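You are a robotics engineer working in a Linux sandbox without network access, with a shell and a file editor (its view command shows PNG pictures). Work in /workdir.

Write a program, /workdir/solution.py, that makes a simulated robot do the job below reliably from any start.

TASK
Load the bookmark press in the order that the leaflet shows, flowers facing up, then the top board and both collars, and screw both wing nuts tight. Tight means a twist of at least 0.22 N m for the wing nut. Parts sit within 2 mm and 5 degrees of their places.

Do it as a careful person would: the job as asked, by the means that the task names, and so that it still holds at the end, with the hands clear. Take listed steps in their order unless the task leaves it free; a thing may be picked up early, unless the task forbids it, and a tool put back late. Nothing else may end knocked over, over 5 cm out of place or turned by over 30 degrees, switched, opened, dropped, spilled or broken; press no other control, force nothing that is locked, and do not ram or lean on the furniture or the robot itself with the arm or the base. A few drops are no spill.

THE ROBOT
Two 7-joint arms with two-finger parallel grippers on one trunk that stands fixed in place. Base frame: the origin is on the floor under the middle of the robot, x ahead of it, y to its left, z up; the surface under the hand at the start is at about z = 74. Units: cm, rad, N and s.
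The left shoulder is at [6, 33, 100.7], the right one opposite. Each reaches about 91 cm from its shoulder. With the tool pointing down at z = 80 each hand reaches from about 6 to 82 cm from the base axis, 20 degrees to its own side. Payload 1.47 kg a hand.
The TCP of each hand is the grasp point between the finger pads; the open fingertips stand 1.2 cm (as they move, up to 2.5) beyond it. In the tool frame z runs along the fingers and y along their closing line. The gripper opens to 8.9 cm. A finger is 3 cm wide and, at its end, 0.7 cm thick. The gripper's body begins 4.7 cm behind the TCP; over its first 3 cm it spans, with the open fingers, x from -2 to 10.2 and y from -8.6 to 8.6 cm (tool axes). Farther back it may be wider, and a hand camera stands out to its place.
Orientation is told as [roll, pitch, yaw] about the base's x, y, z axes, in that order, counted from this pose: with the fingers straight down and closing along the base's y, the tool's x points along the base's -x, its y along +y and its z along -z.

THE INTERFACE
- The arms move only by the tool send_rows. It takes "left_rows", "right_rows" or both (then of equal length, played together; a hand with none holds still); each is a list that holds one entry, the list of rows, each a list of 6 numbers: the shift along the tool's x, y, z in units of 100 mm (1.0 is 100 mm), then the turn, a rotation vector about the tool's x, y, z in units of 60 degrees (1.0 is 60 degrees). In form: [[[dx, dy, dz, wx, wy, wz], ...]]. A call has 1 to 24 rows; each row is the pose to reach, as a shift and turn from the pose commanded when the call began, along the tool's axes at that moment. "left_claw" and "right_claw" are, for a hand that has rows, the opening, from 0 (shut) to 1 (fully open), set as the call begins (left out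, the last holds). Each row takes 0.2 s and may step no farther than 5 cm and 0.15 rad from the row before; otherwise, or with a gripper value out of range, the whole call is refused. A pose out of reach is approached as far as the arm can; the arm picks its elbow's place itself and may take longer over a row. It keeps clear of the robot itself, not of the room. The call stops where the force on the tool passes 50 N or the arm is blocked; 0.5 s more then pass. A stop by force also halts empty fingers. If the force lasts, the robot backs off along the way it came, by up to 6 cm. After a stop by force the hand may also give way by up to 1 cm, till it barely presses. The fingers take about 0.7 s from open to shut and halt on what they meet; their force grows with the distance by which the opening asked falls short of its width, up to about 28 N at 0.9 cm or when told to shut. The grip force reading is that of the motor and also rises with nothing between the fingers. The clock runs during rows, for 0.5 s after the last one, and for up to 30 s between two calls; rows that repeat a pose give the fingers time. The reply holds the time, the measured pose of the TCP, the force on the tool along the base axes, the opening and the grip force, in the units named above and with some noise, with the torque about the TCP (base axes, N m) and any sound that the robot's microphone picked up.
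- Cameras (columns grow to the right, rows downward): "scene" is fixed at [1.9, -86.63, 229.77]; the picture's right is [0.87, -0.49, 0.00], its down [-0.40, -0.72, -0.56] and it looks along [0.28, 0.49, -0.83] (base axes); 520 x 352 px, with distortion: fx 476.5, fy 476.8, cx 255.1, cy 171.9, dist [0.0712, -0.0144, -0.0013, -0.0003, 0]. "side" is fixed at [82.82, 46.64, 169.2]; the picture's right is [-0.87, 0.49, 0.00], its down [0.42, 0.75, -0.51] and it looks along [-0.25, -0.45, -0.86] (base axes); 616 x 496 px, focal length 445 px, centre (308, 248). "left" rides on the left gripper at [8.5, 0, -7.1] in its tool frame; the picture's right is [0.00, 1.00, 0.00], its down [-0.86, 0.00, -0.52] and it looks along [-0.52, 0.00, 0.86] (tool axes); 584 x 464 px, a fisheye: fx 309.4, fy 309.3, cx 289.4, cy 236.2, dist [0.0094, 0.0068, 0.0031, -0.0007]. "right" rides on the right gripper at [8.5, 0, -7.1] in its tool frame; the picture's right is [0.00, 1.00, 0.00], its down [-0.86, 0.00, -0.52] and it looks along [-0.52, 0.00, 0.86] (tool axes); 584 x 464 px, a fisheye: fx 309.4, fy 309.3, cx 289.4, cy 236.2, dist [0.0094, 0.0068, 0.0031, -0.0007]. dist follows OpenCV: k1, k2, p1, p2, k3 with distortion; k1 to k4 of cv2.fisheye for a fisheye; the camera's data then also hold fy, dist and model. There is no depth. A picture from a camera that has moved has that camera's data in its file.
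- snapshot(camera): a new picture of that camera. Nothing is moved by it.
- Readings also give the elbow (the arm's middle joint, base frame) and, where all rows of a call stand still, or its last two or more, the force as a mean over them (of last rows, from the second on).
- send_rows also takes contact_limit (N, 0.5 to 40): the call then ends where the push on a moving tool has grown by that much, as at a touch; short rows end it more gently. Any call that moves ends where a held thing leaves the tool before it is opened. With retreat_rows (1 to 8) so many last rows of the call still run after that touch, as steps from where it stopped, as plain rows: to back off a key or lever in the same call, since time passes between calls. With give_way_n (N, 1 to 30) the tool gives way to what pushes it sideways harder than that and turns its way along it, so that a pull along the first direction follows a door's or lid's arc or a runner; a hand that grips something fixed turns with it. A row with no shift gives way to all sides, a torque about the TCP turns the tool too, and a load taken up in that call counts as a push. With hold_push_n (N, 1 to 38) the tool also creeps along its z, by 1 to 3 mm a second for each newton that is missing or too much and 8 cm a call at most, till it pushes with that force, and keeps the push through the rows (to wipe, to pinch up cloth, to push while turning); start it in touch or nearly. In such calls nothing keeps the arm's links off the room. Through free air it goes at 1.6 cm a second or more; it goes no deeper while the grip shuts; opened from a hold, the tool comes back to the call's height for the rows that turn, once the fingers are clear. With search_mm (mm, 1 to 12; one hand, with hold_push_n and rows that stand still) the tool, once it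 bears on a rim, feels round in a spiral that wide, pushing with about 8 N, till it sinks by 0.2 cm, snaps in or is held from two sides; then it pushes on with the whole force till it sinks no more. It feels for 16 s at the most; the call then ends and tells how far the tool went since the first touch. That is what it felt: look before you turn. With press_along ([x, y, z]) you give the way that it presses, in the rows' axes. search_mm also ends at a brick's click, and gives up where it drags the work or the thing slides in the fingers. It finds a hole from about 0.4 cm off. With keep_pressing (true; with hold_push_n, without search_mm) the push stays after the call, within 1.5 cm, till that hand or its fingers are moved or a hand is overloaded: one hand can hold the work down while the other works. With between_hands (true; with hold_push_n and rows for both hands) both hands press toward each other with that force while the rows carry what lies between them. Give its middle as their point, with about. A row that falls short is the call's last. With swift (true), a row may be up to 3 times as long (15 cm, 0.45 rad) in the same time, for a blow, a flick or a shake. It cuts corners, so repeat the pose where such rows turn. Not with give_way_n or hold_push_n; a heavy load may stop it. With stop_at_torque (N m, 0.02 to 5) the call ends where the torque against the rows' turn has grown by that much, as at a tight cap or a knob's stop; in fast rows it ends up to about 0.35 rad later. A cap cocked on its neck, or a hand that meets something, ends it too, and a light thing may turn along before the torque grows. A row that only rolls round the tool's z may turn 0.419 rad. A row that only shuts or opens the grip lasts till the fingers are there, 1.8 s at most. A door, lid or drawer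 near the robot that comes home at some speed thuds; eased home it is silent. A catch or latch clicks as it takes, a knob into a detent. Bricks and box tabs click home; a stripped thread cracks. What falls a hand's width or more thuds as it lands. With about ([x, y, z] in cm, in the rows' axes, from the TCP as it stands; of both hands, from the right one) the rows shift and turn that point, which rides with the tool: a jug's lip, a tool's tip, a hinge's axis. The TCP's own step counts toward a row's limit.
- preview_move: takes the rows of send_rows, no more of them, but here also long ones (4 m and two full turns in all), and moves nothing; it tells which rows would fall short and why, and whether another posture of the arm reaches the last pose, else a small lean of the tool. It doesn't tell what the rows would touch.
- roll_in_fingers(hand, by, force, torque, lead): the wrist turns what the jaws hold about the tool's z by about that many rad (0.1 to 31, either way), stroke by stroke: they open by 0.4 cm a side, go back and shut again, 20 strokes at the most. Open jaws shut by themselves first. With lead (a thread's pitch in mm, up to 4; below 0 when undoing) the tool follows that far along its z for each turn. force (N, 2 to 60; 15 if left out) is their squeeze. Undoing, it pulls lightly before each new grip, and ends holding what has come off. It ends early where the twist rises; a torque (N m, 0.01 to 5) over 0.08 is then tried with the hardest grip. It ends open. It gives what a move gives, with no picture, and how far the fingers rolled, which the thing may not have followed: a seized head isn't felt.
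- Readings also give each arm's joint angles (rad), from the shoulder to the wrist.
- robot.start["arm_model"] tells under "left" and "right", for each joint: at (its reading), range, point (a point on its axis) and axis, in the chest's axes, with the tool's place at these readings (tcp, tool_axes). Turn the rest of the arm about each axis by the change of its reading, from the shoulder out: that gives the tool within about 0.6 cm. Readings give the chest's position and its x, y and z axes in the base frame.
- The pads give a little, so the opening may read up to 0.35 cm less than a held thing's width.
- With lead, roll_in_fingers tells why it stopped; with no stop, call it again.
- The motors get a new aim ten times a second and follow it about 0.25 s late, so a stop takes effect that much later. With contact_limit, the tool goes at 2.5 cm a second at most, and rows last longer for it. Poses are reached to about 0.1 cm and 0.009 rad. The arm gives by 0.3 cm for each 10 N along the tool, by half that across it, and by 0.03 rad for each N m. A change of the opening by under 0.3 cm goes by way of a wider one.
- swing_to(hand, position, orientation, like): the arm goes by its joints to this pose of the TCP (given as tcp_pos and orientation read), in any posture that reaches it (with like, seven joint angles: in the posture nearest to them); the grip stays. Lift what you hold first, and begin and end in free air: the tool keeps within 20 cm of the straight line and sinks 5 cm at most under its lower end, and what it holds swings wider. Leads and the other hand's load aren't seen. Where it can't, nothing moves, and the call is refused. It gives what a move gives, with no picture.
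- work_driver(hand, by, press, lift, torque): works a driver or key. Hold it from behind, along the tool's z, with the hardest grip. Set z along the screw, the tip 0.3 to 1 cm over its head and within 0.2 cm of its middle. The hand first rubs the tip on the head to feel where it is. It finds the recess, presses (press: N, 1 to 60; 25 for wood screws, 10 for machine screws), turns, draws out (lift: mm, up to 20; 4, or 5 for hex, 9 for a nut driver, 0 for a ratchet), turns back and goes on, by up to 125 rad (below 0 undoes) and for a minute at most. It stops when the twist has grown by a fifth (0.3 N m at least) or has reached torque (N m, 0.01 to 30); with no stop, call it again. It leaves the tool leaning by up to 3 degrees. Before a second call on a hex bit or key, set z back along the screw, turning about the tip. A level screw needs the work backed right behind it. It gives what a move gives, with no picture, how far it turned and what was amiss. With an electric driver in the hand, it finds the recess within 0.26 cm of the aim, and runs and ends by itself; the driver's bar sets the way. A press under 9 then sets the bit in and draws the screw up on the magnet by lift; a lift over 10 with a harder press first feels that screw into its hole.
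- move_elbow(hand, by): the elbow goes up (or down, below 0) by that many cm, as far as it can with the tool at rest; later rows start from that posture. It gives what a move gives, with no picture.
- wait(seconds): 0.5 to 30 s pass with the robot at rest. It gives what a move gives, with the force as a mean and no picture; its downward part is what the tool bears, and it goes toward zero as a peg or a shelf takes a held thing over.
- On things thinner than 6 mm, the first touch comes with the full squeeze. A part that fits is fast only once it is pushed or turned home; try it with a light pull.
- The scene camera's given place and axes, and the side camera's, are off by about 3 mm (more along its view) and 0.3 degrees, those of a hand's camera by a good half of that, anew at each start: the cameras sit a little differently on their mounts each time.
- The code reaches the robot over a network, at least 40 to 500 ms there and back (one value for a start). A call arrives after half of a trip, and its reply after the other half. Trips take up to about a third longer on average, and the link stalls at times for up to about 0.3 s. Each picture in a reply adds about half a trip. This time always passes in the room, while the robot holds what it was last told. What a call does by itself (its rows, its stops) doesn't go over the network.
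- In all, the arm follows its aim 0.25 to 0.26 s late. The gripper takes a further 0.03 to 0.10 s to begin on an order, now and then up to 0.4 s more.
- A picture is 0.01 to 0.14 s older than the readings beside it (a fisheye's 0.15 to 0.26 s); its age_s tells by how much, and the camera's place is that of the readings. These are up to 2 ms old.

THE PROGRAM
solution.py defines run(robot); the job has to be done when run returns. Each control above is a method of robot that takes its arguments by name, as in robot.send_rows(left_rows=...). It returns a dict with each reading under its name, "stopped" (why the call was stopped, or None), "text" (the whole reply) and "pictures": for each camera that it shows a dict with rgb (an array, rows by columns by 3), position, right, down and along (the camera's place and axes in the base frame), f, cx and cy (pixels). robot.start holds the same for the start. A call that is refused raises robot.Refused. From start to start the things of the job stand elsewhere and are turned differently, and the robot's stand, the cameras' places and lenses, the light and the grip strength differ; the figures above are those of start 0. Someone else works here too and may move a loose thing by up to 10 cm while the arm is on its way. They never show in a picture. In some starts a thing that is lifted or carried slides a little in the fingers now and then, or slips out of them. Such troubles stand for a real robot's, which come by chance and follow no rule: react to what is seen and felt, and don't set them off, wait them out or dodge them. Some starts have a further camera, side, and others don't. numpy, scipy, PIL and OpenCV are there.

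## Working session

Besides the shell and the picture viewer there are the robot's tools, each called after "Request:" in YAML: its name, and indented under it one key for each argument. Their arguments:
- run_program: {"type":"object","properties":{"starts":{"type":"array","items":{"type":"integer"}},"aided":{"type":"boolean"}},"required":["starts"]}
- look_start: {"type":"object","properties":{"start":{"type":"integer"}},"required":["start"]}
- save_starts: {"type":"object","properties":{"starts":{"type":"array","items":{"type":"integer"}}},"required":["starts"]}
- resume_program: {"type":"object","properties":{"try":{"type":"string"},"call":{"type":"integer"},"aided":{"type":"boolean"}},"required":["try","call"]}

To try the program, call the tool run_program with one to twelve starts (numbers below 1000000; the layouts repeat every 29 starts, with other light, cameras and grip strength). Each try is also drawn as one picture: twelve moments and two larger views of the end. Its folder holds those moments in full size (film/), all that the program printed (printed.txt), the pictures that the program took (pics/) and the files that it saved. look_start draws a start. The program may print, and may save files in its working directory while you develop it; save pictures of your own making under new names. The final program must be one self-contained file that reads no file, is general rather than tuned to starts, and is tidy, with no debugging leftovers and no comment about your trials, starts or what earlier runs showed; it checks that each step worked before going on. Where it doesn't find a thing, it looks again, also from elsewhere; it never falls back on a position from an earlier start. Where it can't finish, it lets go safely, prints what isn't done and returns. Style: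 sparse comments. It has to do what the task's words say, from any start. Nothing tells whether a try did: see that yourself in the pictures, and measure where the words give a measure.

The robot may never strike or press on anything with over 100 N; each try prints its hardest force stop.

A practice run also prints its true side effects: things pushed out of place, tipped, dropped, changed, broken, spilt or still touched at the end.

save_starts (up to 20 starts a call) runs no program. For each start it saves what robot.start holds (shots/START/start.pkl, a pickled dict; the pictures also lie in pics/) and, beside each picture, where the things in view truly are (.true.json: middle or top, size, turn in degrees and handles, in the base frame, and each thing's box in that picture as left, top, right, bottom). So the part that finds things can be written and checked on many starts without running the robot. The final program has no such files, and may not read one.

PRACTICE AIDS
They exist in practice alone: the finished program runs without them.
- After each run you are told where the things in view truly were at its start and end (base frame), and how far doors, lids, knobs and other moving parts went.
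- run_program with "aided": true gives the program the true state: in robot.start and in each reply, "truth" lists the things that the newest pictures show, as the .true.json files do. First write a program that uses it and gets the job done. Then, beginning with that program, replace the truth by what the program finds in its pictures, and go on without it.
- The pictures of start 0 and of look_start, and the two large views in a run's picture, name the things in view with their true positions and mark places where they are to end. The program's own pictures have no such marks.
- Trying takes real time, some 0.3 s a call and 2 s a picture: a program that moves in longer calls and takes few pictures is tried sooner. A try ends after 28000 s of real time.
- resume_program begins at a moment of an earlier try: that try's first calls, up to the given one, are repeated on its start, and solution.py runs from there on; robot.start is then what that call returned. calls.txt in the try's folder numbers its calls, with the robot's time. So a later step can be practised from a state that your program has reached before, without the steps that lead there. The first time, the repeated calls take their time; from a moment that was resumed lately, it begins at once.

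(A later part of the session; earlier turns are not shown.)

```bash
cd /workdir && wc -l src/*.py && cat src/a_head.py src/c_arm.py
```

```text
  154 src/a_head.py
  452 src/b_see.py
  248 src/c_arm.py
  810 src/d_job.py
 1664 total
"""Loads the bookmark press and screws its wing nuts tight. Units: cm, rad, N."""
import contextlib
import functools
import itertools

import cv2
import numpy as np
from scipy.spatial.transform import Rotation

TABLE = 74.0
ORDER = ("felt", "pink", "card", "white", "card", "blue", "felt", "board")
SIZE = {
    "base": (23.0, 5.8, 1.6), "board": (20.6, 5.2, 1.2), "felt": (20.6, 5.2, 0.5),
    "card": (20.6, 5.2, 0.4), "pink": (20.6, 5.2, 0.3), "white": (20.6, 5.2, 0.3),
    "blue": (20.6, 5.2, 0.3), "collar": (2.0, 2.0, 1.0), "nut": (3.8, 1.5, 2.1),
    "rest": (13.2, 33.0, 1.2),
}
STUD_X, STUD_R, STUD_TOP, TIP_R, HOLE_R = 8.8, 0.3, 7.3, 0.225, 0.425
TIP_Z = TABLE + STUD_TOP
HUB_R, HUB_TOP, PITCH = 0.735, 0.88, 0.1
RAIL_TOP, RAIL_X, SLOTS = 1.2, 6.2, (-12.3, -4.1, 4.1, 12.3)
FULL_OPENING = 8.86
TIGHT = 0.36
UP = np.array([0.0, 0.0, 1.0])


class Trouble(Exception):
    """A step that could not be done."""


class Lost(Exception):
    """A part is not where it should be; the argument is where it was last known."""


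class Unreached(Exception):
    """An arm did not get to a pose that was thought to be within its reach."""


def vec(*values):
    return np.array(values, float)


def norm(v):
    return np.linalg.norm(v, axis=-1)


def rot(*v):
    return Rotation.from_rotvec(v).as_matrix()


def rotvec(R):
    return Rotation.from_matrix(R).as_rotvec()


def rot_onto(a, b):
    """The least rotation that takes the unit vector a to b."""
    axis = np.cross(a, b)
    return rot(*axis / (norm(axis) + 1e-12) * np.arctan2(norm(axis), a @ b))


def wrap(angle, period=2 * np.pi):
    return (angle + period / 2) % period - period / 2


def heading(angle):
    return vec(np.cos(angle), np.sin(angle), 0)


def grid(*axes):
    return np.stack(np.meshgrid(*axes, indexing="ij"), -1).reshape(-1, len(axes)).astype(float)


def either_way(*sizes):
    return [0.0] + [sign * size for size in sizes for sign in (1, -1)]


class Pose:
    def __init__(self, p, R=np.eye(3)):
        self.p, self.R = np.array(p, float), R

    def __mul__(self, other):
        return Pose(self.at(other.p), self.R @ other.R)

    def at(self, points):
        return np.asarray(points) @ self.R.T + self.p

    def local(self, points):
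        return (np.asarray(points) - self.p) @ self.R

    def inv(self):
        return Pose(-self.p @ self.R, self.R.T)

    def moved(self, shift):
        return Pose(self.p + shift, self.R)

    def raised_to(self, z):
        return Pose([self.p[0], self.p[1], z], self.R)

    @property
    def yaw(self):
        return np.arctan2(self.R[1, 0], self.R[0, 0])

    @property
    def tilt(self):
        return np.arccos(min(1.0, abs(self.R[2, 2])))


def level(x, y, z, yaw=0.0):
    return Pose([x, y, z], rot(0, 0, yaw))


def pointing_down(p, head, lean=0.0, roll=0.0):
    """Tool pose with its camera toward `head` and its fingers leaning that way."""
    return Pose(p, rot(0, 0, head) @ rot(0, -lean, 0) @ rot(np.pi + roll, 0, 0))


def trail(pose, x, *legs):
    """The poses of a flat part that is drawn along by the point x of its middle line, its far end trailing."""
    poses, (p, yaw) = [pose], (pose.at([x, 0, 0]), pose.yaw)
    for leg in legs:
        count = round(20 * norm(leg) / sum(map(norm, legs)))
        for _ in range(count):
            p, yaw = p + leg / count, yaw + (x and leg / count @ heading(yaw + np.pi / 2) / (x + 10 * np.sign(x)))
            poses.append(level(*p - x * heading(yaw), yaw))
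    return poses


def fingertip(opening):
    return np.interp(opening, [0, 1.1, 2.2, 3.63, 5.32, 6.65, 8.88], [2.46, 2.53, 2.52, 2.43, 2.22, 1.94, 1.22])


class Thing:
    """A part, posed by the middle of its underside."""

    def __init__(self, kind, pose, score=0.0):
        self.kind, self.pose, self.score = kind, pose, score

    @property
    def size(self):
        return SIZE[self.kind]

    @property
    def small(self):
        return self.kind in ("collar", "nut")

    def body(self, step=0.6, grow=0.0):
        length, width, height = self.size
        axes = [np.linspace(-d / 2 - grow, d / 2 + grow, int(d / step) + 2) for d in (length, width)]
        return self.pose.at(grid(*axes, [0, height]))

    def covers(self, point, grow=0.0):
        return (abs(self.pose.local(point)[..., :2]) < np.array(self.size[:2]) / 2 + grow).all(-1)


# ---------------------------------------------------------------- moving


GIVE = 0.05
TWIST_RANGE = 2.5


def head_and_lean(R):
    lean = rot_onto(-UP, R[:, 2])
    x = lean.T @ R[:, 0]
    return np.arctan2(x[1], x[0]), rotvec(lean)


def turn_between(a, b):
    return norm(rotvec(a.R.T @ b.R))


class Arm:
    def __init__(self, robot, side):
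        self.robot, self.side, self.reply = robot, side, robot.start
        self.sign = 1 if side == "left" else -1
        self.shoulder = vec(6, 33 * self.sign, 100.7)
        self.home = pointing_down([27, 46 * self.sign, 102], 0.55 * self.sign)
        self.fix = np.zeros(6)
        self.aim, self.doubt = self.pose, np.full(3, 0.01)
        self.dead_ends = []
        self.held, self.held_width = None, 0.0

    def reading(self, name):
        return np.array(self.reply[f"{self.side}_{name}"], float)

    @property
    def pose(self):
        turn = Rotation.from_euler("xyz", self.reading("orientation")).as_matrix()
        return Pose(self.reading("tcp_pos"), turn @ np.diag([-1.0, 1, -1]))

    @property
    def opening(self):
        return float(self.reading("opening"))

    @property
    def elbow_sag(self):
        """How far the elbow has swung from its highest place."""
        axis = self.pose.at([0, 0, -24.7]) - self.shoulder
        top, now = np.cross(axis, UP), np.cross(axis, self.reading("elbow") - self.shoulder)
        return np.arctan2(norm(np.cross(top, now)), top @ now)

    def bearing(self, p):
        return np.arctan2(p[..., 1] - self.shoulder[1], p[..., 0] - self.shoulder[0])

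    def twist(self, p, R):
        """The last joint's angle, nearly: how far the camera is turned from pointing away from the shoulder."""
        return wrap(np.arctan2(R[..., 1, 0], R[..., 0, 0]) - self.bearing(p))

    def spare_reach(self, p, R):
        z = R[..., 2]
        wrist = p - 24.7 * z - self.shoulder
        along = (wrist * z).sum(-1)
        return 64.88 - np.hypot(along, norm(wrist - along[..., None] * z) - 7.6)

    def reaches(self, p, R, spare=0.7):
        possible = (self.spare_reach(p, R) > spare) & (abs(self.twist(p, R)) < TWIST_RANGE)
        for pose in self.dead_ends:
            possible &= (norm(p - pose.p) > 4) | ((R * pose.R).sum((-2, -1)) < 2.9)
        return possible & (norm((p - self.shoulder)[..., :2]) > 24)

    def is_at(self, pose):
        return norm(self.pose.p - pose.p) < 0.9 and turn_between(self.pose, pose) < 0.04

    def steps(self, start, end, stride=4.5, ease=False):
        """A straight way, on which the wrist turns the way that keeps it from its stop."""
        ends = []
        for pose in (start, end):
            head, lean = head_and_lean(pose.R)
            ends.append(np.r_[pose.p, self.bearing(pose.p) + wrap(head - self.bearing(pose.p)), lean])
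        change = ends[1] - ends[0]
        count = np.ceil(max(1, norm(change[:3]) / stride, (abs(change[3]) + norm(change[4:])) / 0.14))
        slowing = count - 0.5 ** np.arange(1, 6) if ease and norm(change[:3]) > 0.5 * count else []
        way = ends[0] + change * np.r_[np.arange(1, count), slowing, count][:, None] / count
        return [Pose(q[:3], rot(*q[4:]) @ pointing_down(q[:3], q[3]).R) for q in way]

    def follow(self, aim, scatter, unsure=0.0):
        """Keeps track of the commanded pose, from which rows count. The readings scatter about it."""
        off, load = self.pose.p - aim.p, max(0.0, norm(self.reading("ft_force")) - 2)
        self.doubt += np.square(unsure) + 2e-5 + (norm(off) > 0.9 + GIVE * load)
        share = self.doubt / (self.doubt + scatter ** 2 + (0.3 * load) ** 2)
        self.doubt *= 1 - share
        turned = turn_between(self.pose, aim) > 0.012 + 0.05 * norm(self.reading("wrist_torque"))
        self.aim = Pose(aim.p + share * off, self.pose.R if turned else aim.R)

    def play(self, poses, opening=None, **options):
        """Sends the poses as rows; gives the reason if they were stopped or fell short."""
        if opening is not None:
            options[f"{self.side}_claw"] = float(np.clip(opening / FULL_OPENING, 0, 1))
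        for first in range(0, len(poses), 24):
            part = poses[first:first + 24]
            rows = [self.aim.inv() * pose for pose in part]
            numbers = [np.r_[row.p / 10, rotvec(row.R) / (np.pi / 3)].tolist() for row in rows]
            self.reply = self.robot.send_rows(**{f"{self.side}_rows": [numbers]}, **options)
            stopped = self.reply["stopped"]
            debug_move(self, part, options)  #DBG
            if stopped and "row's line" not in stopped:
                self.aim, self.doubt = self.pose, np.full(3, 1e-3)
            elif stopped or "hold_push_n" in options:
                push = self.reading("ft_force")[2]
                self.follow(part[-1].raised_to(self.pose.p[2] - GIVE * push), 0.06, (0.06 + 0.03 * push) * UP)
            else:
                strides = norm(np.diff([np.zeros(3)] + [row.p for row in rows], axis=0))
                self.follow(part[-1], 0.06 + 0.05 * strides[-4:].max() if strides.any() else 0.2)
                stopped = None if self.is_at(part[-1]) or not strides.any() else "fell short"
            if self.held and (stopped or self.opening < 0.7 * self.held_width):
                self.check_hold()
            if stopped:
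                return stopped
        return None

    def rest(self, seconds=0.5):
        self.reply = self.robot.wait(seconds=seconds)

    def check_hold(self):
        self.rest()
        if self.opening < (0.15 if self.held.small else 4):
            where, self.held = (self.pose * self.held.pose).p, None
            raise Lost(where)

    def go(self, *corners, opening=None, stride=4.5, **options):
        poses = [self.aim]
        for corner in corners:
            poses += self.steps(poses[-1], corner, stride, ease=corner is corners[-1]) + [corner]
        return self.play(poses[1:], opening, **options)

    def rise(self, height, **options):
        return self.go(self.aim.moved(height * UP), **options)

    def feel_to(self, *corners, limit=4.0):
        """Moves slowly and stops at a touch."""
        return self.go(*corners, stride=0.4, contact_limit=limit)

    def roll(self, angle, step, pause=0, opening=None, **options):
        """Turns the upright hand clockwise, as seen from above."""
        angles = np.linspace(0, -angle, int(np.ceil(abs(angle) / step)) + 1)[1:]
        poses = [Pose(self.aim.p, rot(0, 0, a) @ self.aim.R) for a in angles]
        return self.play([self.aim] * pause + poses, opening, **options)

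    def wriggle(self):
        """Rubs what it holds round in small circles, pressing lightly, so that it finds its way onto a stud."""
        shifts = [0.17 * np.sin(np.pi * t) * heading(8 * np.pi * t) for t in np.linspace(0, 1, 24)]
        self.play([self.aim.moved(shift) for shift in shifts], hold_push_n=2.5)

    def bear_down(self, push, sideways):
        """Presses down, and shifts so that the level part of the push comes nearer to `sideways`."""
        shift = 0.02 * (self.reading("ft_force") + sideways) * [1, 1, 0]
        self.play([self.aim.moved(shift)] * 3, hold_push_n=push)

    def set_jaws(self, opening):
        self.play([self.aim] * 4, opening)

    def let_go(self, opening):
        self.held = None
        self.set_jaws(opening)

    def raise_elbow(self):
        self.reply = self.robot.move_elbow(hand=self.side, by=20)
        debug("elbow", self.elbow_sag, self.pose.p - self.aim.p, self.reply["text"][:200])  #DBG
        self.follow(self.aim, 0.1, 0.06)

    def swing_home(self):
        euler = Rotation.from_matrix(self.home.R @ np.diag([-1.0, 1, -1])).as_euler("xyz")
        self.reply = self.robot.swing_to(hand=self.side, position=self.home.p.tolist(), orientation=euler.tolist(),
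                                         like=[-0.55, 0, 0, 2, 0, 1.2, 0])
        self.follow(self.home, 0.1)

    def look(self):
        picture = self.robot.snapshot(camera=self.side)["pictures"][self.side]
        debug_look(self)  #DBG
        return View(picture, self.fix, self.pose, self.opening)


def hand_boxes(opening, held=None):
    """The gripper, and what it holds, as boxes: (pose in the tool's axes, low corner, high corner)."""
    tip, inner = fingertip(opening), opening / 2
    boxes = [([-2.2, -8.6, -8], [2.2, 8.6, -4.7]), ([0, -4.5, -12], [10.2, 4.5, -4.7]), ([-5, -6, -27], [9, 6, -7.7]),
             ([-1.6, -inner - 2.2, -5], [1.6, inner + 2.2, tip - 3.7]),
             ([-1.5, inner, -4], [1.5, inner + 0.75, tip]), ([-1.5, -inner - 0.75, -4], [1.5, -inner, tip])]
    boxes = [(Pose([0, 0, 0]), vec(*low), vec(*high)) for low, high in boxes]
    return boxes + [part_box(held)] if held else boxes


def part_box(thing):
    half = np.array(thing.size[:2]) / 2
    return thing.pose, np.r_[-half, 0], np.r_[half, STUD_TOP]


def clearance(tool, boxes, cloud):
    """The least distance from the boxes, riding on the tool, to the points of the cloud."""
    near = tool.local(cloud[(abs(cloud[:, :2] - tool.p[:2]) < 26).all(1)])
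    gaps = [9.0]
    for pose, low, high in boxes if len(near) else ():
        points = pose.local(near)
        gaps.append(norm(np.maximum(np.maximum(low - points, points - high), 0)).min())
    return min(gaps)


def finger_corners(opening):
    return grid([-1.5, 1.5], [-opening / 2 - 0.7, -opening / 2, opening / 2, opening / 2 + 0.7], [fingertip(opening)])


class Grip:
    """A way to hold a part: the tool's pose in the part's axes. Only a plain one will do to fit the part."""

    def __init__(self, kind, cost, head, lean=0.0, roll=0.0, skew=0.0, offset=0.0, depth=0.0):
        length, width, height = SIZE[kind]
        across = {"collar": 2.0, "nut": 3.8 if abs(skew) > 1 else 1.4}.get(kind, width)
        self.kind, self.cost, self.skew = kind, cost, skew
        self.width = across
        self.plain = lean <= (0.2 if length > 5 else 0) and abs(offset) <= 2.5 and not (roll or skew)
        if length > 5:
            self.opening = min(FULL_OPENING, (width + 3 * abs(np.sin(skew))) / np.cos(skew) + 1.4)
        else:
            self.opening = 5.6 if skew else across + 2.0
        R = pointing_down([0, 0, 0], head + skew, lean, roll).R
        bite = R @ vec(-1.5 * min(1, lean / 0.6), 0, fingertip(across))
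        lowest = (grid([-1.5], [-across / 2, across / 2], [fingertip(across)]) @ R.T)[:, 2].max()
        self.pose = Pose([offset - bite[0], -bite[1], height - depth - lowest], R)
        self.feet = self.pose.at(np.r_[finger_corners(across), finger_corners(self.opening)])


@functools.lru_cache(None)
def grips(kind):
    """All the grips for a kind of part, the best first."""
    leans, height = (0, 0.1, 0.2, 0.35, 0.5, 0.65, 0.8, 0.95), SIZE[kind][2]
    if kind == "collar":
        ways = [Grip(kind, 4 * lean, head, lean, depth=0.85) for head in np.arange(24) * np.pi / 12 for lean in leans]
    elif kind == "nut":
        ways = [Grip(kind, 4 * lean + 3 * abs(skew), head, lean, skew=skew, depth=1.9) for head in (0, np.pi)
                for lean in leans for skew in either_way(0.25, 0.5, 1.35, 1.57)]
    else:
        depths = (height - 0.2, 0.65, 0.35) if height > 1 else (height + 0.35, height - 0.03)
        ways = []
        for head, lean, roll, skew, offset, depth in itertools.product(
                (0, np.pi), leans, either_way(0.08, 0.2, 0.4), either_way(0.2, 0.4, 0.55), either_way(2.3, 4.5, 6.5), depths):
            cost = 3 * lean + 9 * abs(roll) + 7 * abs(skew) + 0.2 * abs(offset) + 2 * (depths[0] - depth)
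            if cost < 10.5 and (abs(roll) < 0.3 or not skew):
                ways.append(Grip(kind, cost, head, lean, roll, skew, offset, depth))
    ways.sort(key=lambda way: way.cost)
    return ways, np.array([way.pose.p for way in ways]), np.array([way.pose.R for way in ways])
```

```bash
cd /workdir && sed -n 1,480p src/d_job.py
```

```text
# ---------------------------------------------------------------- the job


class Job:
    def __init__(self, robot):
        self.robot = robot
        self.arms = [Arm(robot, side) for side in ("left", "right")]
        self.active = self.arms[0]
        self.loose, self.rests, self.leaflet, self.base = [], [], None, None
        self.layers = []
        self.on_stud = {-1: [], 1: []}
        self.nuts = {}

    # ---- the table and what is on it

    @property
    def load(self):
        return sum(SIZE[kind][2] for kind in self.layers)

    @property
    def top(self):
        return TABLE + SIZE["base"][2] + self.load

    def lid(self):
        """The uppermost flat part of the press."""
        kind = (["base"] + self.layers)[-1]
        return Thing(kind, self.base.pose.raised_to(self.top - SIZE[kind][2]))

    def tip(self, end):
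        return self.base.pose.at([end * STUD_X, 0, STUD_TOP])

    def cloud(self, without=None, press=True):
        """Points on everything that a hand could run into."""
        parts = [t.body() for t in self.loose if t is not without] + [np.zeros((0, 3))]
        for rest in self.rests:
            parts.append(rest.pose.at(grid([-6.6, -5.8, 5.8, 6.6], np.linspace(-16.5, 16.5, 56), [RAIL_TOP])))
            parts.append(rest.pose.at(grid(np.linspace(-6, 6, 21), [-16.4, -15.8, -15.2, 15.2, 15.8, 16.4], [0.4])))
        if self.leaflet:
            face = grid(np.linspace(0, 1, 30), np.linspace(-21, 21, 43))
            parts.append(self.leaflet.at(np.c_[13.4 * face[:, 0], face[:, 1], 26.5 * face[:, 0]]))
            parts.append(self.leaflet.at(grid(np.linspace(0, 19.3, 30), [-21, 21], [0.4])))
        if self.base and press:
            if without is not self.base:
                parts.append(self.base.body() + [0, 0, self.load])
            for end, fitted in self.on_stud.items():
                radius, top = ((0.3, STUD_TOP), (1.0, STUD_TOP), (1.9, STUD_TOP + 2.1))[len(fitted)]
                parts += [self.base.pose.at(arc(end * STUD_X, z, radius, 12)[0]) for z in np.arange(top, 2, -0.7)]
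        return np.concatenate(parts)

    def on_press(self, thing):
        if thing.small:
            return self.base.covers(thing.pose.p, 0.8)
        return norm(self.base.pose.local(thing.pose.p)[:2]) < 1.0 and thing.pose.p[2] < self.top + 0.5

    def merge(self, sightings):
        """One part for each place at which some were seen, of the kind that most sightings give."""
        things = []
        for best in distinct(sightings):
            group = [s for s in sightings if same_place(s, best)]
            kind = max({s.kind for s in group}, key=lambda k: sum(s.score for s in group if s.kind == k))
            thing = max((s for s in group if s.kind == kind), key=lambda s: s.score)
            things.append(Thing(kind, thing.pose, sum(s.score for s in group if s.kind == kind)))
        return things

    def notice(self, found):
        """Takes sightings into the list of loose parts."""
        for thing in found:
            twins = [t for t in self.loose if same_place(t, thing) and (t.kind == thing.kind or t.small or coincide(t, thing))]
            mistaken = any(t.kind != thing.kind and t.score > thing.score for t in twins)
            if self.open_ground(thing) and not (mistaken or self.on_press(thing)):
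                self.loose = [t for t in self.loose if t not in twins] + [thing]

    def forget(self, thing):
        self.loose = [t for t in self.loose if t is not thing]

    def parts(self, kind):
        return sorted((t for t in self.loose if t.kind == kind), key=lambda t: -t.score)

    def open_ground(self, thing):
        if not thing.small:
            return True
        if self.leaflet and (abs(self.leaflet.local(thing.pose.p)[:2] - [20, 0]) < [20, 21.5]).all():
            return False
        return not any(t.covers(thing.pose.p, 0.5) for t in self.loose if not t.small)

    def lookouts(self, arm):
        return [pointing_down([x, y * arm.sign, 104], 0, lean)
                for x, y, lean in ((47, 36, 0.1), (66, 36, 0.45), (64, 9, 0.45), (47, 9, 0.1))]

    def survey(self):
        """Finds everything, and calibrates both hand cameras on the plates."""
        views, close, plates, bases = [], [], [], []
        for arm in self.arms:
            arm.swing_home()
        for arm in self.arms:
            for pose in self.lookouts(arm):
                self.travel(arm, pose)
                views.append(arm.look())
                plates += spot_plates(views[-1])
                bases += spot_press(views[-1])
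            middle = min([t.pose.p for t in plates] or [pose.p], key=lambda p: norm(p[:2] - [52, 28 * arm.sign]))
            for twist, z in ((-2.1, 92), (0, 88), (2.1, 92)):
                self.travel(arm, pointing_down([*middle[:2], z], arm.bearing(middle) + twist))
                close.append(arm.look())
                plates += spot_plates(close[-1])
        plates = self.merge(plates)
        bases = [b for b in self.merge(bases) if not any(same_place(b, t) for t in plates)]
        self.base = max(bases, key=lambda t: t.score, default=None)
        views, wide = views + close, views
        on_rails = [Thing(t.kind, level(*t.pose.p[:2], TABLE + RAIL_TOP, t.pose.yaw)) for t in plates
                    if t.kind != "board" and abs(t.pose.p[2] - TABLE - RAIL_TOP) < 0.7 and t.pose.tilt < 0.1]
        calibrate(views, on_rails + [self.base] * bool(self.base))
        self.loose = plates = [lay_flat(views, refine(views, t, LOOSE)) for t in plates]
        self.rests, self.leaflet = spot_rests(wide, plates), spot_leaflet(wide)
        if not self.base:
            self.find_base()
        small = [t for view in wide for t in spot_small(view) if self.open_ground(t) and not self.on_press(t)]
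        self.loose += self.merge(small)
        debug_world(self)  #DBG

    def views_round(self, about):
        """Pictures of a place from three sides."""
        arm = min(self.arms, key=lambda a: norm(about - a.shoulder))
        for turn, height in ((0, 22), (1.2, 26), (-1.2, 26)):
            for lean in np.arange(0, 0.9, 0.15):
                head = arm.bearing(about) + (0 if lean else turn)
                pose = pointing_down(np.r_[about[:2], TABLE + height] - 28 * lean * heading(head + turn / 3), head, lean)
                if arm.reaches(pose.p, pose.R) and clearance(pose, hand_boxes(FULL_OPENING), self.cloud()) > 2:
                    self.travel(arm, pose)
                    yield arm.look()
                    break

    def sweep(self, about=None):
        """Pictures of the table: first from round about a place, then of all of it."""
        if about is not None:
            yield from self.views_round(about)
        for shift in ([0, 0, 0], [-6, 7, -7]):
            for arm in sorted(self.arms, key=lambda a: a is not self.active):
                for pose in self.lookouts(arm):
                    self.travel(arm, pose.moved(vec(*shift) * [1, arm.sign, 1]))
                    yield arm.look()

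    def spot_base(self, view):
        top = (self.lid().kind, self.lid().pose.p[2]) if self.base else ()
        found = [t for t in spot_press(view, *top) if not any(same_place(t, other) for other in self.loose)]
        if found:
            self.adopt_base(found[0].pose)
        return bool(found)

    def find_base(self):
        for view in self.sweep(self.base and self.base.pose.p):
            if self.spot_base(view):
                return
        raise Trouble("the press base is nowhere to be seen")

    def adopt_base(self, pose):
        if self.base and pose.R[:, 0] @ self.base.pose.R[:, 0] < 0:
            pose = pose * level(0, 0, 0, np.pi)
        self.base = Thing("base", level(*pose.p[:2], TABLE, pose.yaw))

    def search(self, kind, about=None):
        """Looks about until one more part of that kind is known."""
        count, small = len(self.parts(kind)), kind in ("collar", "nut")
        if about is not None and not small:
            self.notice(spot_fallen(list(self.views_round(about)), kind, about))
        views = self.sweep(about if small else None)
        while len(self.parts(kind)) <= count and (view := next(views, None)):
            self.notice(spot_small(view) if small else spot_plates(view))
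        debug("searched", kind, [(t.pose.p, t.pose.tilt, t.score) for t in self.parts(kind)])  #DBG
        if not self.parts(kind):
            raise Trouble(f"no {kind} is to be seen")

    # ---- getting about

    def route(self, arm, target):
        """The corners of a way up, across and down, no higher than it takes to pass over everything."""
        start, cloud = arm.aim, self.cloud()
        boxes = hand_boxes(arm.opening if arm.held else FULL_OPENING, arm.held)
        best = (-1, None)
        for back, z in itertools.product((0, 10), min(start.p[2], target.p[2]) + np.arange(0, 20, 1.5)):
            ends = [pose.raised_to(max(z, pose.p[2])) for pose in (start, target)]
            if back:
                ends[1:1] = [end.moved(-back * heading(arm.bearing(end.p))) for end in ends]
            way = [pose for a, b in zip(ends, ends[1:]) for pose in [a] + arm.steps(a, b, 1.5)]
            gap = min(clearance(pose, boxes, cloud) for pose in way)
            gap = min(gap, min(pose.at(finger_corners(arm.opening))[:, 2].min() for pose in way) - TABLE)
            best = max(best, (gap, ends), key=lambda b: b[0])
            if gap > 1.1:
                break
        corners = [start]
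        for corner in best[1]:
            if min(norm(corner.p - other.p) + turn_between(corner, other) for other in (corners[-1], target)) > 0.01:
                corners.append(corner)
        return corners[1:] + [target]

    def travel(self, arm, target):
        """Sends the other arm home and brings this one to the target, an empty hand open. False if it falls short."""
        if self.active is not arm:
            self.travel(self.active, self.active.home)
        self.active = arm
        for again in (False, True):
            if again:
                arm.rise(3)
            if again or arm.elbow_sag > 0.7:
                arm.raise_elbow()
            if not arm.go(*self.route(arm, target), opening=None if arm.held else FULL_OPENING):
                return True
        return False

    def arrive(self, arm, target):
        if not self.travel(arm, target):
            arm.dead_ends.append(target)
            raise Unreached

    # ---- choosing a grip

    def can_be_at(self, arm, tool, rise, boxes, cloud, gap=0.25):
        way = [tool, tool.moved(rise * UP)]
        return all(arm.reaches(pose.p, pose.R) and clearance(pose, boxes, cloud) > gap for pose in way)

    def takes(self, thing, plain, without=None):
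        """The (arm, grip) pairs that get hold of the part where it lies, the best first."""
        ways, places, turns = grips(thing.kind)
        p, R = thing.pose.at(places), thing.pose.R @ turns
        options = []
        for arm in self.arms:
            usable = arm.reaches(p, R) & arm.reaches(p + 5 * UP, R)
            effort = 0.12 * abs(arm.twist(p, R)) + 0.015 * norm(p - arm.shoulder) + 0.3 * (arm is not self.active)
            options += [(ways[i].cost + effort[i], arm, ways[i]) for i in np.flatnonzero(usable) if ways[i].plain or not plain]
        cloud = self.cloud(without or thing)
        for _, arm, grip in sorted(options, key=lambda option: option[0]):
            tool = thing.pose * grip.pose
            if thing.pose.at(grip.feet)[:, 2].min() > TABLE and all(
                    self.can_be_at(arm, tool, 5, hand_boxes(opening), cloud, 0.2) for opening in (grip.opening, grip.width)):
                yield arm, grip

    def seats(self, kind, base=None):
        """The poses that the part may end in."""
        base = base or self.base.pose
        top = SIZE["base"][2] + self.load
        if kind not in ("collar", "nut"):
            return [base * level(0, 0, top, yaw) for yaw in (0, np.pi)]
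        return [base * level(end * STUD_X, 0, top + (kind == "nut"), yaw) for end, fitted in self.on_stud.items()
                if len(fitted) == (kind == "nut") for yaw in np.arange(12) * np.pi / 6]

    def seat_for(self, arm, kind, held, base=None):
        """The seat that this arm gets to best with the part as it is held, or None."""
        cloud, boxes = self.cloud(press=False), hand_boxes(FULL_OPENING)
        tools = [(seat, seat * held.inv()) for seat in self.seats(kind, base)]
        for seat, tool in sorted(tools, key=lambda t: abs(arm.twist(t[1].p, t[1].R)) + 0.05 * norm(t[1].p - arm.shoulder)):
            turns = [Pose(tool.p, rot(0, 0, a) @ tool.R) for a in ((-1.6, -0.8, 0, 0.8, 1.6) if kind == "nut" else (0,))]
            if all(self.can_be_at(arm, pose, TIP_Z + 1.5 - seat.p[2], boxes, cloud, 0.8) for pose in turns):
                return seat
        return None

    def straight_way(self, thing):
        """An arm and grip with which the part goes from where it lies onto the press."""
        return next(((arm, grip) for arm, grip in self.takes(thing, True)
                     if self.seat_for(arm, thing.kind, grip.pose.inv())), None)

    def free_places(self, arm):
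        """The places at which the held part can be put down, the nearest first."""
        held, cloud, now = arm.held, self.cloud(), arm.pose * arm.held.pose
        places = [level(*spot) for spot in grid(np.arange(38, 74, 3), np.arange(-45, 46, 3), [TABLE], np.arange(12) * np.pi / 6)]
        if not held.small:
            places += [rest.pose * level(0, y, RAIL_TOP, yaw) for rest in self.rests for y in SLOTS for yaw in (0, np.pi)]
        places.sort(key=lambda at: norm(at.p - now.p) + 4 * abs(wrap(at.yaw - now.yaw)) - 12 * (at.p[2] > TABLE))
        room, hand = [part_box(Thing(held.kind, Pose([0, 0, 0])))], hand_boxes(arm.opening + 1.5)
        for place in places:
            tool = place * held.pose.inv()
            near = min(norm((place.p - other.shoulder)[:2]) for other in self.arms) < 69
            if not (near and arm.reaches(tool.p, tool.R) and Thing(held.kind, place).body(9)[:, 0].min() > 35):
                continue
            lift, gap = (0.3, 0.15) if place.p[2] > TABLE else (0, 1.5)
            if clearance(place.moved(lift * UP), room, cloud) > gap and self.can_be_at(arm, tool.moved(0.3 * UP), 4, hand, cloud):
                yield place

    # ---- taking and putting down

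    def recognise(self, arm, thing):
        """The part as the hand's camera shows it, if it is about where it was thought to be."""
        views, reaches = [arm.look()], (12, 9, 7, 5, 4, 3, 2, 2)
        if thing.small:
            found = [t for t in spot_small(views[0]) if t.kind == thing.kind and norm(t.pose.p - thing.pose.p) < 2]
            return refine(views, found[0]) if found else None
        if thing is self.base:
            return self.base if self.sight_press(views[0]) else None
        seen = lay_flat(views, refine(views, thing, LOOSE, reaches))
        if seen.pose.tilt > 0.01 or not borne_out(views[0], seen):
            here, across = arm.aim, heading(seen.pose.yaw + np.pi / 2)
            self.travel(arm, here.moved(4 * UP + 5 * across * np.sign(across @ (arm.shoulder - here.p))))
            views.append(arm.look())
            self.arrive(arm, here)
            fits = [lay_flat(views, refine(views, guess, LOOSE, reaches)) for guess in (thing, seen)]
            seen = max(fits, key=lambda fit: sum(edge_share(view, fit) for view in views))
        debug_seen(views[0], thing, seen)  #DBG
        return seen if any(borne_out(view, seen) for view in views) else None

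    def plate_in_hand(self, arm, view):
        """Measures how the held plate sits in the fingers. False if the picture doesn't show it there."""
        tries = grid([0, -1, 1, -2, 2], [0, -0.35, 0.35], [0, -0.12, 0.12, -0.3, 0.3])
        best, pivot = (0.0, None), Pose([0, 0, arm.held.pose.p[2]])
        for x, z, pitch in sorted(tries, key=lambda t: norm(t / [1, 0.35, 0.12])):
            guess = view.tool * pivot * Pose([x, 0, z], rot(0, pitch, 0)) * pivot.inv() * arm.held.pose
            fit = refine([view], Thing(arm.held.kind, guess), vec(1.5, 0.1, 0.3, 0.002, 0.15, 0.02), (9, 7, 5, 4, 3, 2, 2))
            shares = list(support(view, fit).values()) or [0]
            best = max(best, (0.7 * np.mean(shares) + 0.3 * min(shares), fit), key=lambda b: b[0])
            if best[0] > 0.75:
                break
        if best[0] > 0.5:
            arm.held.pose = view.tool.inv() * best[1].pose
        debug_held(arm, view, best)  #DBG
        return best[0] > 0.5

    def small_in_hand(self, arm, view, first=False):
        """Measures where the held collar or nut sits. False if it has slid, for one picture can't tell which way."""
        guess = Thing(arm.held.kind, view.tool * arm.held.pose)
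        fit = refine([view], guess, vec(0.3, 0.3, 0.005, 0.001, 0.001, 0.1), (6, 5, 4, 3, 2, 2))
        change = fit.pose.p - guess.pose.p
        steady = norm(change) < (0.35 if first else 0.16) and support(view, fit).get(0, 0) > 0.6
        debug("small", fit.kind, arm.held.pose.p, (view.tool.inv() * fit.pose).p, support(view, fit), steady)  #DBG
        if steady:
            arm.held.pose = view.tool.inv() * fit.pose.moved(0 * change if first else -0.5 * change)
        else:  #DBG
            debug_draw(view, fit, "small")  #DBG
        return steady

    def in_hand(self, arm, view):
        seen = self.small_in_hand(arm, view) if arm.held.small else self.plate_in_hand(arm, view)
        if not seen:
            arm.check_hold()
        return seen

    def approach(self, arm, thing, tool):
        """Looks at the part from over the tool's pose. False if it lies so differently that it needs a new plan."""
        before = thing.pose
        self.arrive(arm, tool.moved(5 * UP))
        seen = self.recognise(arm, thing)
        if not seen:
            self.forget(thing)
            raise Lost(before.p)
        yaw = before.yaw + (0 if thing.kind == "collar" else wrap(seen.pose.yaw - before.yaw, np.pi))
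        thing.pose = seen.pose * level(0, 0, 0, yaw - seen.pose.yaw)
        change = before.inv() * thing.pose
        return norm(change.p) < 0.5 and norm(rotvec(change.R)) < (0.2 if thing.small else 0.05)

    def grasp(self, arm, grip, thing):
        """Shuts the fingers on the part. False if that has to be planned anew."""
        if not self.approach(arm, thing, thing.pose * grip.pose):
            return False
        tool = thing.pose * grip.pose
        arm.go(tool.moved((thing.size[2] + 1.2) * UP), opening=grip.opening, stride=1.5)
        if not (arm.feel_to(tool) and arm.pose.p[2] > tool.p[2] + 0.25):
            arm.set_jaws(0)
            if 0.8 * grip.width - 0.3 < arm.opening < grip.width + (3 if grip.skew else 0.4):
                return True
            arm.set_jaws(grip.opening)
        arm.go(tool.moved(5 * UP))
        return False

    def lift(self, arm, thing):
        """Lifts the part that the fingers have just shut on; they have centred it, and turned a plate square to them."""
        held = arm.pose.inv() * thing.pose
        if not thing.small:
            bite, across = Pose([0, 0, held.p[2]]), held.R[:, 1] * np.sign(held.R[1, 1])
            held = bite * Pose([0, 0, 0], rot_onto(across, vec(0, 1, 0))) * bite.inv() * held
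        held.p[1] = 0
        arm.held, arm.held_width = Thing(thing.kind, held), arm.opening
        self.forget(thing)
        if thing.small:
            self.small_in_hand(arm, arm.look(), first=True)
        on_studs = any(thing.covers(self.tip(end)) for end in (-1, 1))
        arm.rise(TIP_Z + 3 - thing.pose.p[2] if on_studs else 2.5, stride=1.0)
        if not thing.small:
            self.in_hand(arm, arm.look())

    def set_down(self, arm, place):
        self.arrive(arm, (place * arm.held.pose.inv()).moved(2 * UP))
        if not arm.held.small:
            self.in_hand(arm, arm.look())
        tool = place * arm.held.pose.inv()
        arm.go(tool.moved(1.5 * UP))
        arm.feel_to(tool.moved(-0.1 * UP), limit=3)
        self.loose.append(Thing(arm.held.kind, place, 1.0))
        arm.let_go(arm.opening + 1.5)
        arm.rise(4, stride=2)

    def restage(self, arm):
        """Puts the held part down, if it can be at a place from which it goes straight onto the press."""
        handy = (place for place in itertools.islice(self.free_places(arm), 300) if self.straight_way(Thing(arm.held.kind, place)))
        place = next(handy, None) or next(self.free_places(arm), None)
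        debug("restage", place and place.p)  #DBG
        if not place:
            raise Trouble(f"there is no room to put the {arm.held.kind} down")
        self.set_down(arm, place)

    def drags(self, thing):
        """Ways to draw a part under the fingertips to where it is easy to grip: (arm, tool poses, its last place)."""
        cloud, flat = self.cloud(thing), level(*thing.pose.p[:2], TABLE, thing.pose.yaw)
        room, hand = [part_box(Thing(thing.kind, Pose([0, 0, 0])))], hand_boxes(0 if thing.small else 2)
        offsets, slides = ([0], [0]) if thing.small else (either_way(6.5), either_way(6, 11, 16))
        moves = grid([3, 5, 7, 9, 12, 15], np.arange(16) * np.pi / 8, offsets, slides)
        for far, way, x, slide in sorted(moves, key=lambda move: move[0] + abs(move[3])):
            path = [Thing(thing.kind, pose) for pose in trail(flat, x, slide * flat.R[:, 0], far * heading(way))]
            overlaps = [part.covers(cloud).sum() for part in path[::3]]
            if np.diff(overlaps).max() > 0 or clearance(path[-1].pose, room, cloud) < 1.0:
                continue
            if not any(grip.cost < 2.5 for _, grip in itertools.islice(self.takes(path[-1], False, thing), 1)):
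                continue
            for lean, turn, arm in itertools.product((0, 0.35, 0.65, 0.95), either_way(0.5, 1.57), self.arms):
                tool = pointing_down(thing.pose.at([x, 0, thing.size[2]]), arm.bearing(flat.p) + turn, lean)
                tool = tool * Pose([1.5 * (lean > 0), 0, -fingertip(2)])
                tools = [part.pose * flat.inv() * tool for part in path]
                sunk = tools[-1].moved((TABLE - thing.pose.p[2]) * UP)
                if all(self.can_be_at(arm, pose, 5, hand, cloud) for pose in (tool, tools[10], sunk)):
                    debug("drag", thing.kind, thing.pose.p, thing.pose.tilt, slide, far, way, x, lean, turn, arm.side, path[-1].pose.p, path[-1].pose.yaw)  #DBG
                    yield arm, tools, path[-1].pose

    def drag(self, thing, arm, tools, goal):
        if self.approach(arm, thing, tools[0]):
            arm.go(tools[0].moved(1.5 * UP), opening=0 if thing.small else 2, stride=1)
            arm.feel_to(tools[0].moved(-1.0 * UP), limit=2)
            poses = [tool.raised_to(arm.aim.p[2]) for tool in tools[:1] * 2 + tools]
            arm.play(poses, hold_push_n=5, press_along=(-UP @ arm.aim.R).tolist())
            arm.rise(5, stride=1)
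            self.forget(thing)
            raise Lost(goal.p)

    def fetch(self, kind):
        """Ends with such a part in a hand that can fit it, after putting it down nearer if need be."""
        for _ in range(10):
            parts = self.parts(kind)[:2]
            if not parts:
                self.search(kind)
                continue
            plans = [(*way, t) for t in parts for way in [self.straight_way(t)] if way]
            straight = bool(plans)
            plans = plans or [(*way, t) for t in parts for way in itertools.islice(self.takes(t, False), 1)]
            arm, grip, thing = min(plans, key=lambda plan: plan[1].cost + 0.3 * (plan[0] is not self.active),
                                   default=(None, None, parts[0]))
            awkward = not grip or (grip.cost > 3.5 and not thing.small)
            if awkward and (way := next(self.drags(thing), None)):
                self.drag(thing, *way)
                continue
            if not grip:
                raise Trouble(f"the {kind} lies where no grip gets it")
            debug("fetch", kind, thing.pose.p, arm.side, straight, "cost", grip.cost, "skew", grip.skew, grip.pose.p)  #DBG
            if self.grasp(arm, grip, thing):
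                self.lift(arm, thing)
                if straight:
                    return arm
                self.restage(arm)
        raise Trouble(f"the {kind} could not be gripped")

    # ---- the press

    def stud_reach(self, base):
        """The reach to spare for a hand upright over the farther stud."""
        tools = [pointing_down(base.at([end * STUD_X, 0, STUD_TOP + 4.3]), 0) for end in (-1, 1)]
        return min(max(arm.spare_reach(tool.p, tool.R) for arm in self.arms) for tool in tools)

    def draw_press_near(self):
        """Slides the press a little toward the robot if a stud is out of reach."""
        for _ in range(4):
            if self.stud_reach(self.base.pose) > 1.2:
                return
            cloud, start = self.cloud(press=False), self.base.pose
            goals = [level(*start.p + far * heading(way), start.yaw + turn) for far, way, turn in
                     grid([1, 2, 3, 4, 6, 9], np.arange(16) * np.pi / 8, np.linspace(-0.3, 0.3, 7))]
            goals.sort(key=lambda g: norm(g.p - start.p) + 8 * abs(wrap(g.yaw - start.yaw)))
            goal = next((g for g in goals if self.stud_reach(g) > 2
                         and clearance(g, [part_box(Thing("base", Pose([0, 0, 0])))], cloud) > 0.5), None)
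            way = goal and next(((arm, grip) for arm, grip in self.takes(self.base, False) if not grip.skew
                                 and self.can_be_at(arm, goal * grip.pose, 5, hand_boxes(FULL_OPENING), cloud)), None)
            if not way:
                break
            arm, grip = way
            debug("draw", start.p, start.yaw, goal.p, goal.yaw, arm.side, grip.cost, grip.pose.p)  #DBG
            if self.grasp(arm, grip, self.base):
                arm.go(goal * self.base.pose.inv() * arm.aim, stride=0.5)
```

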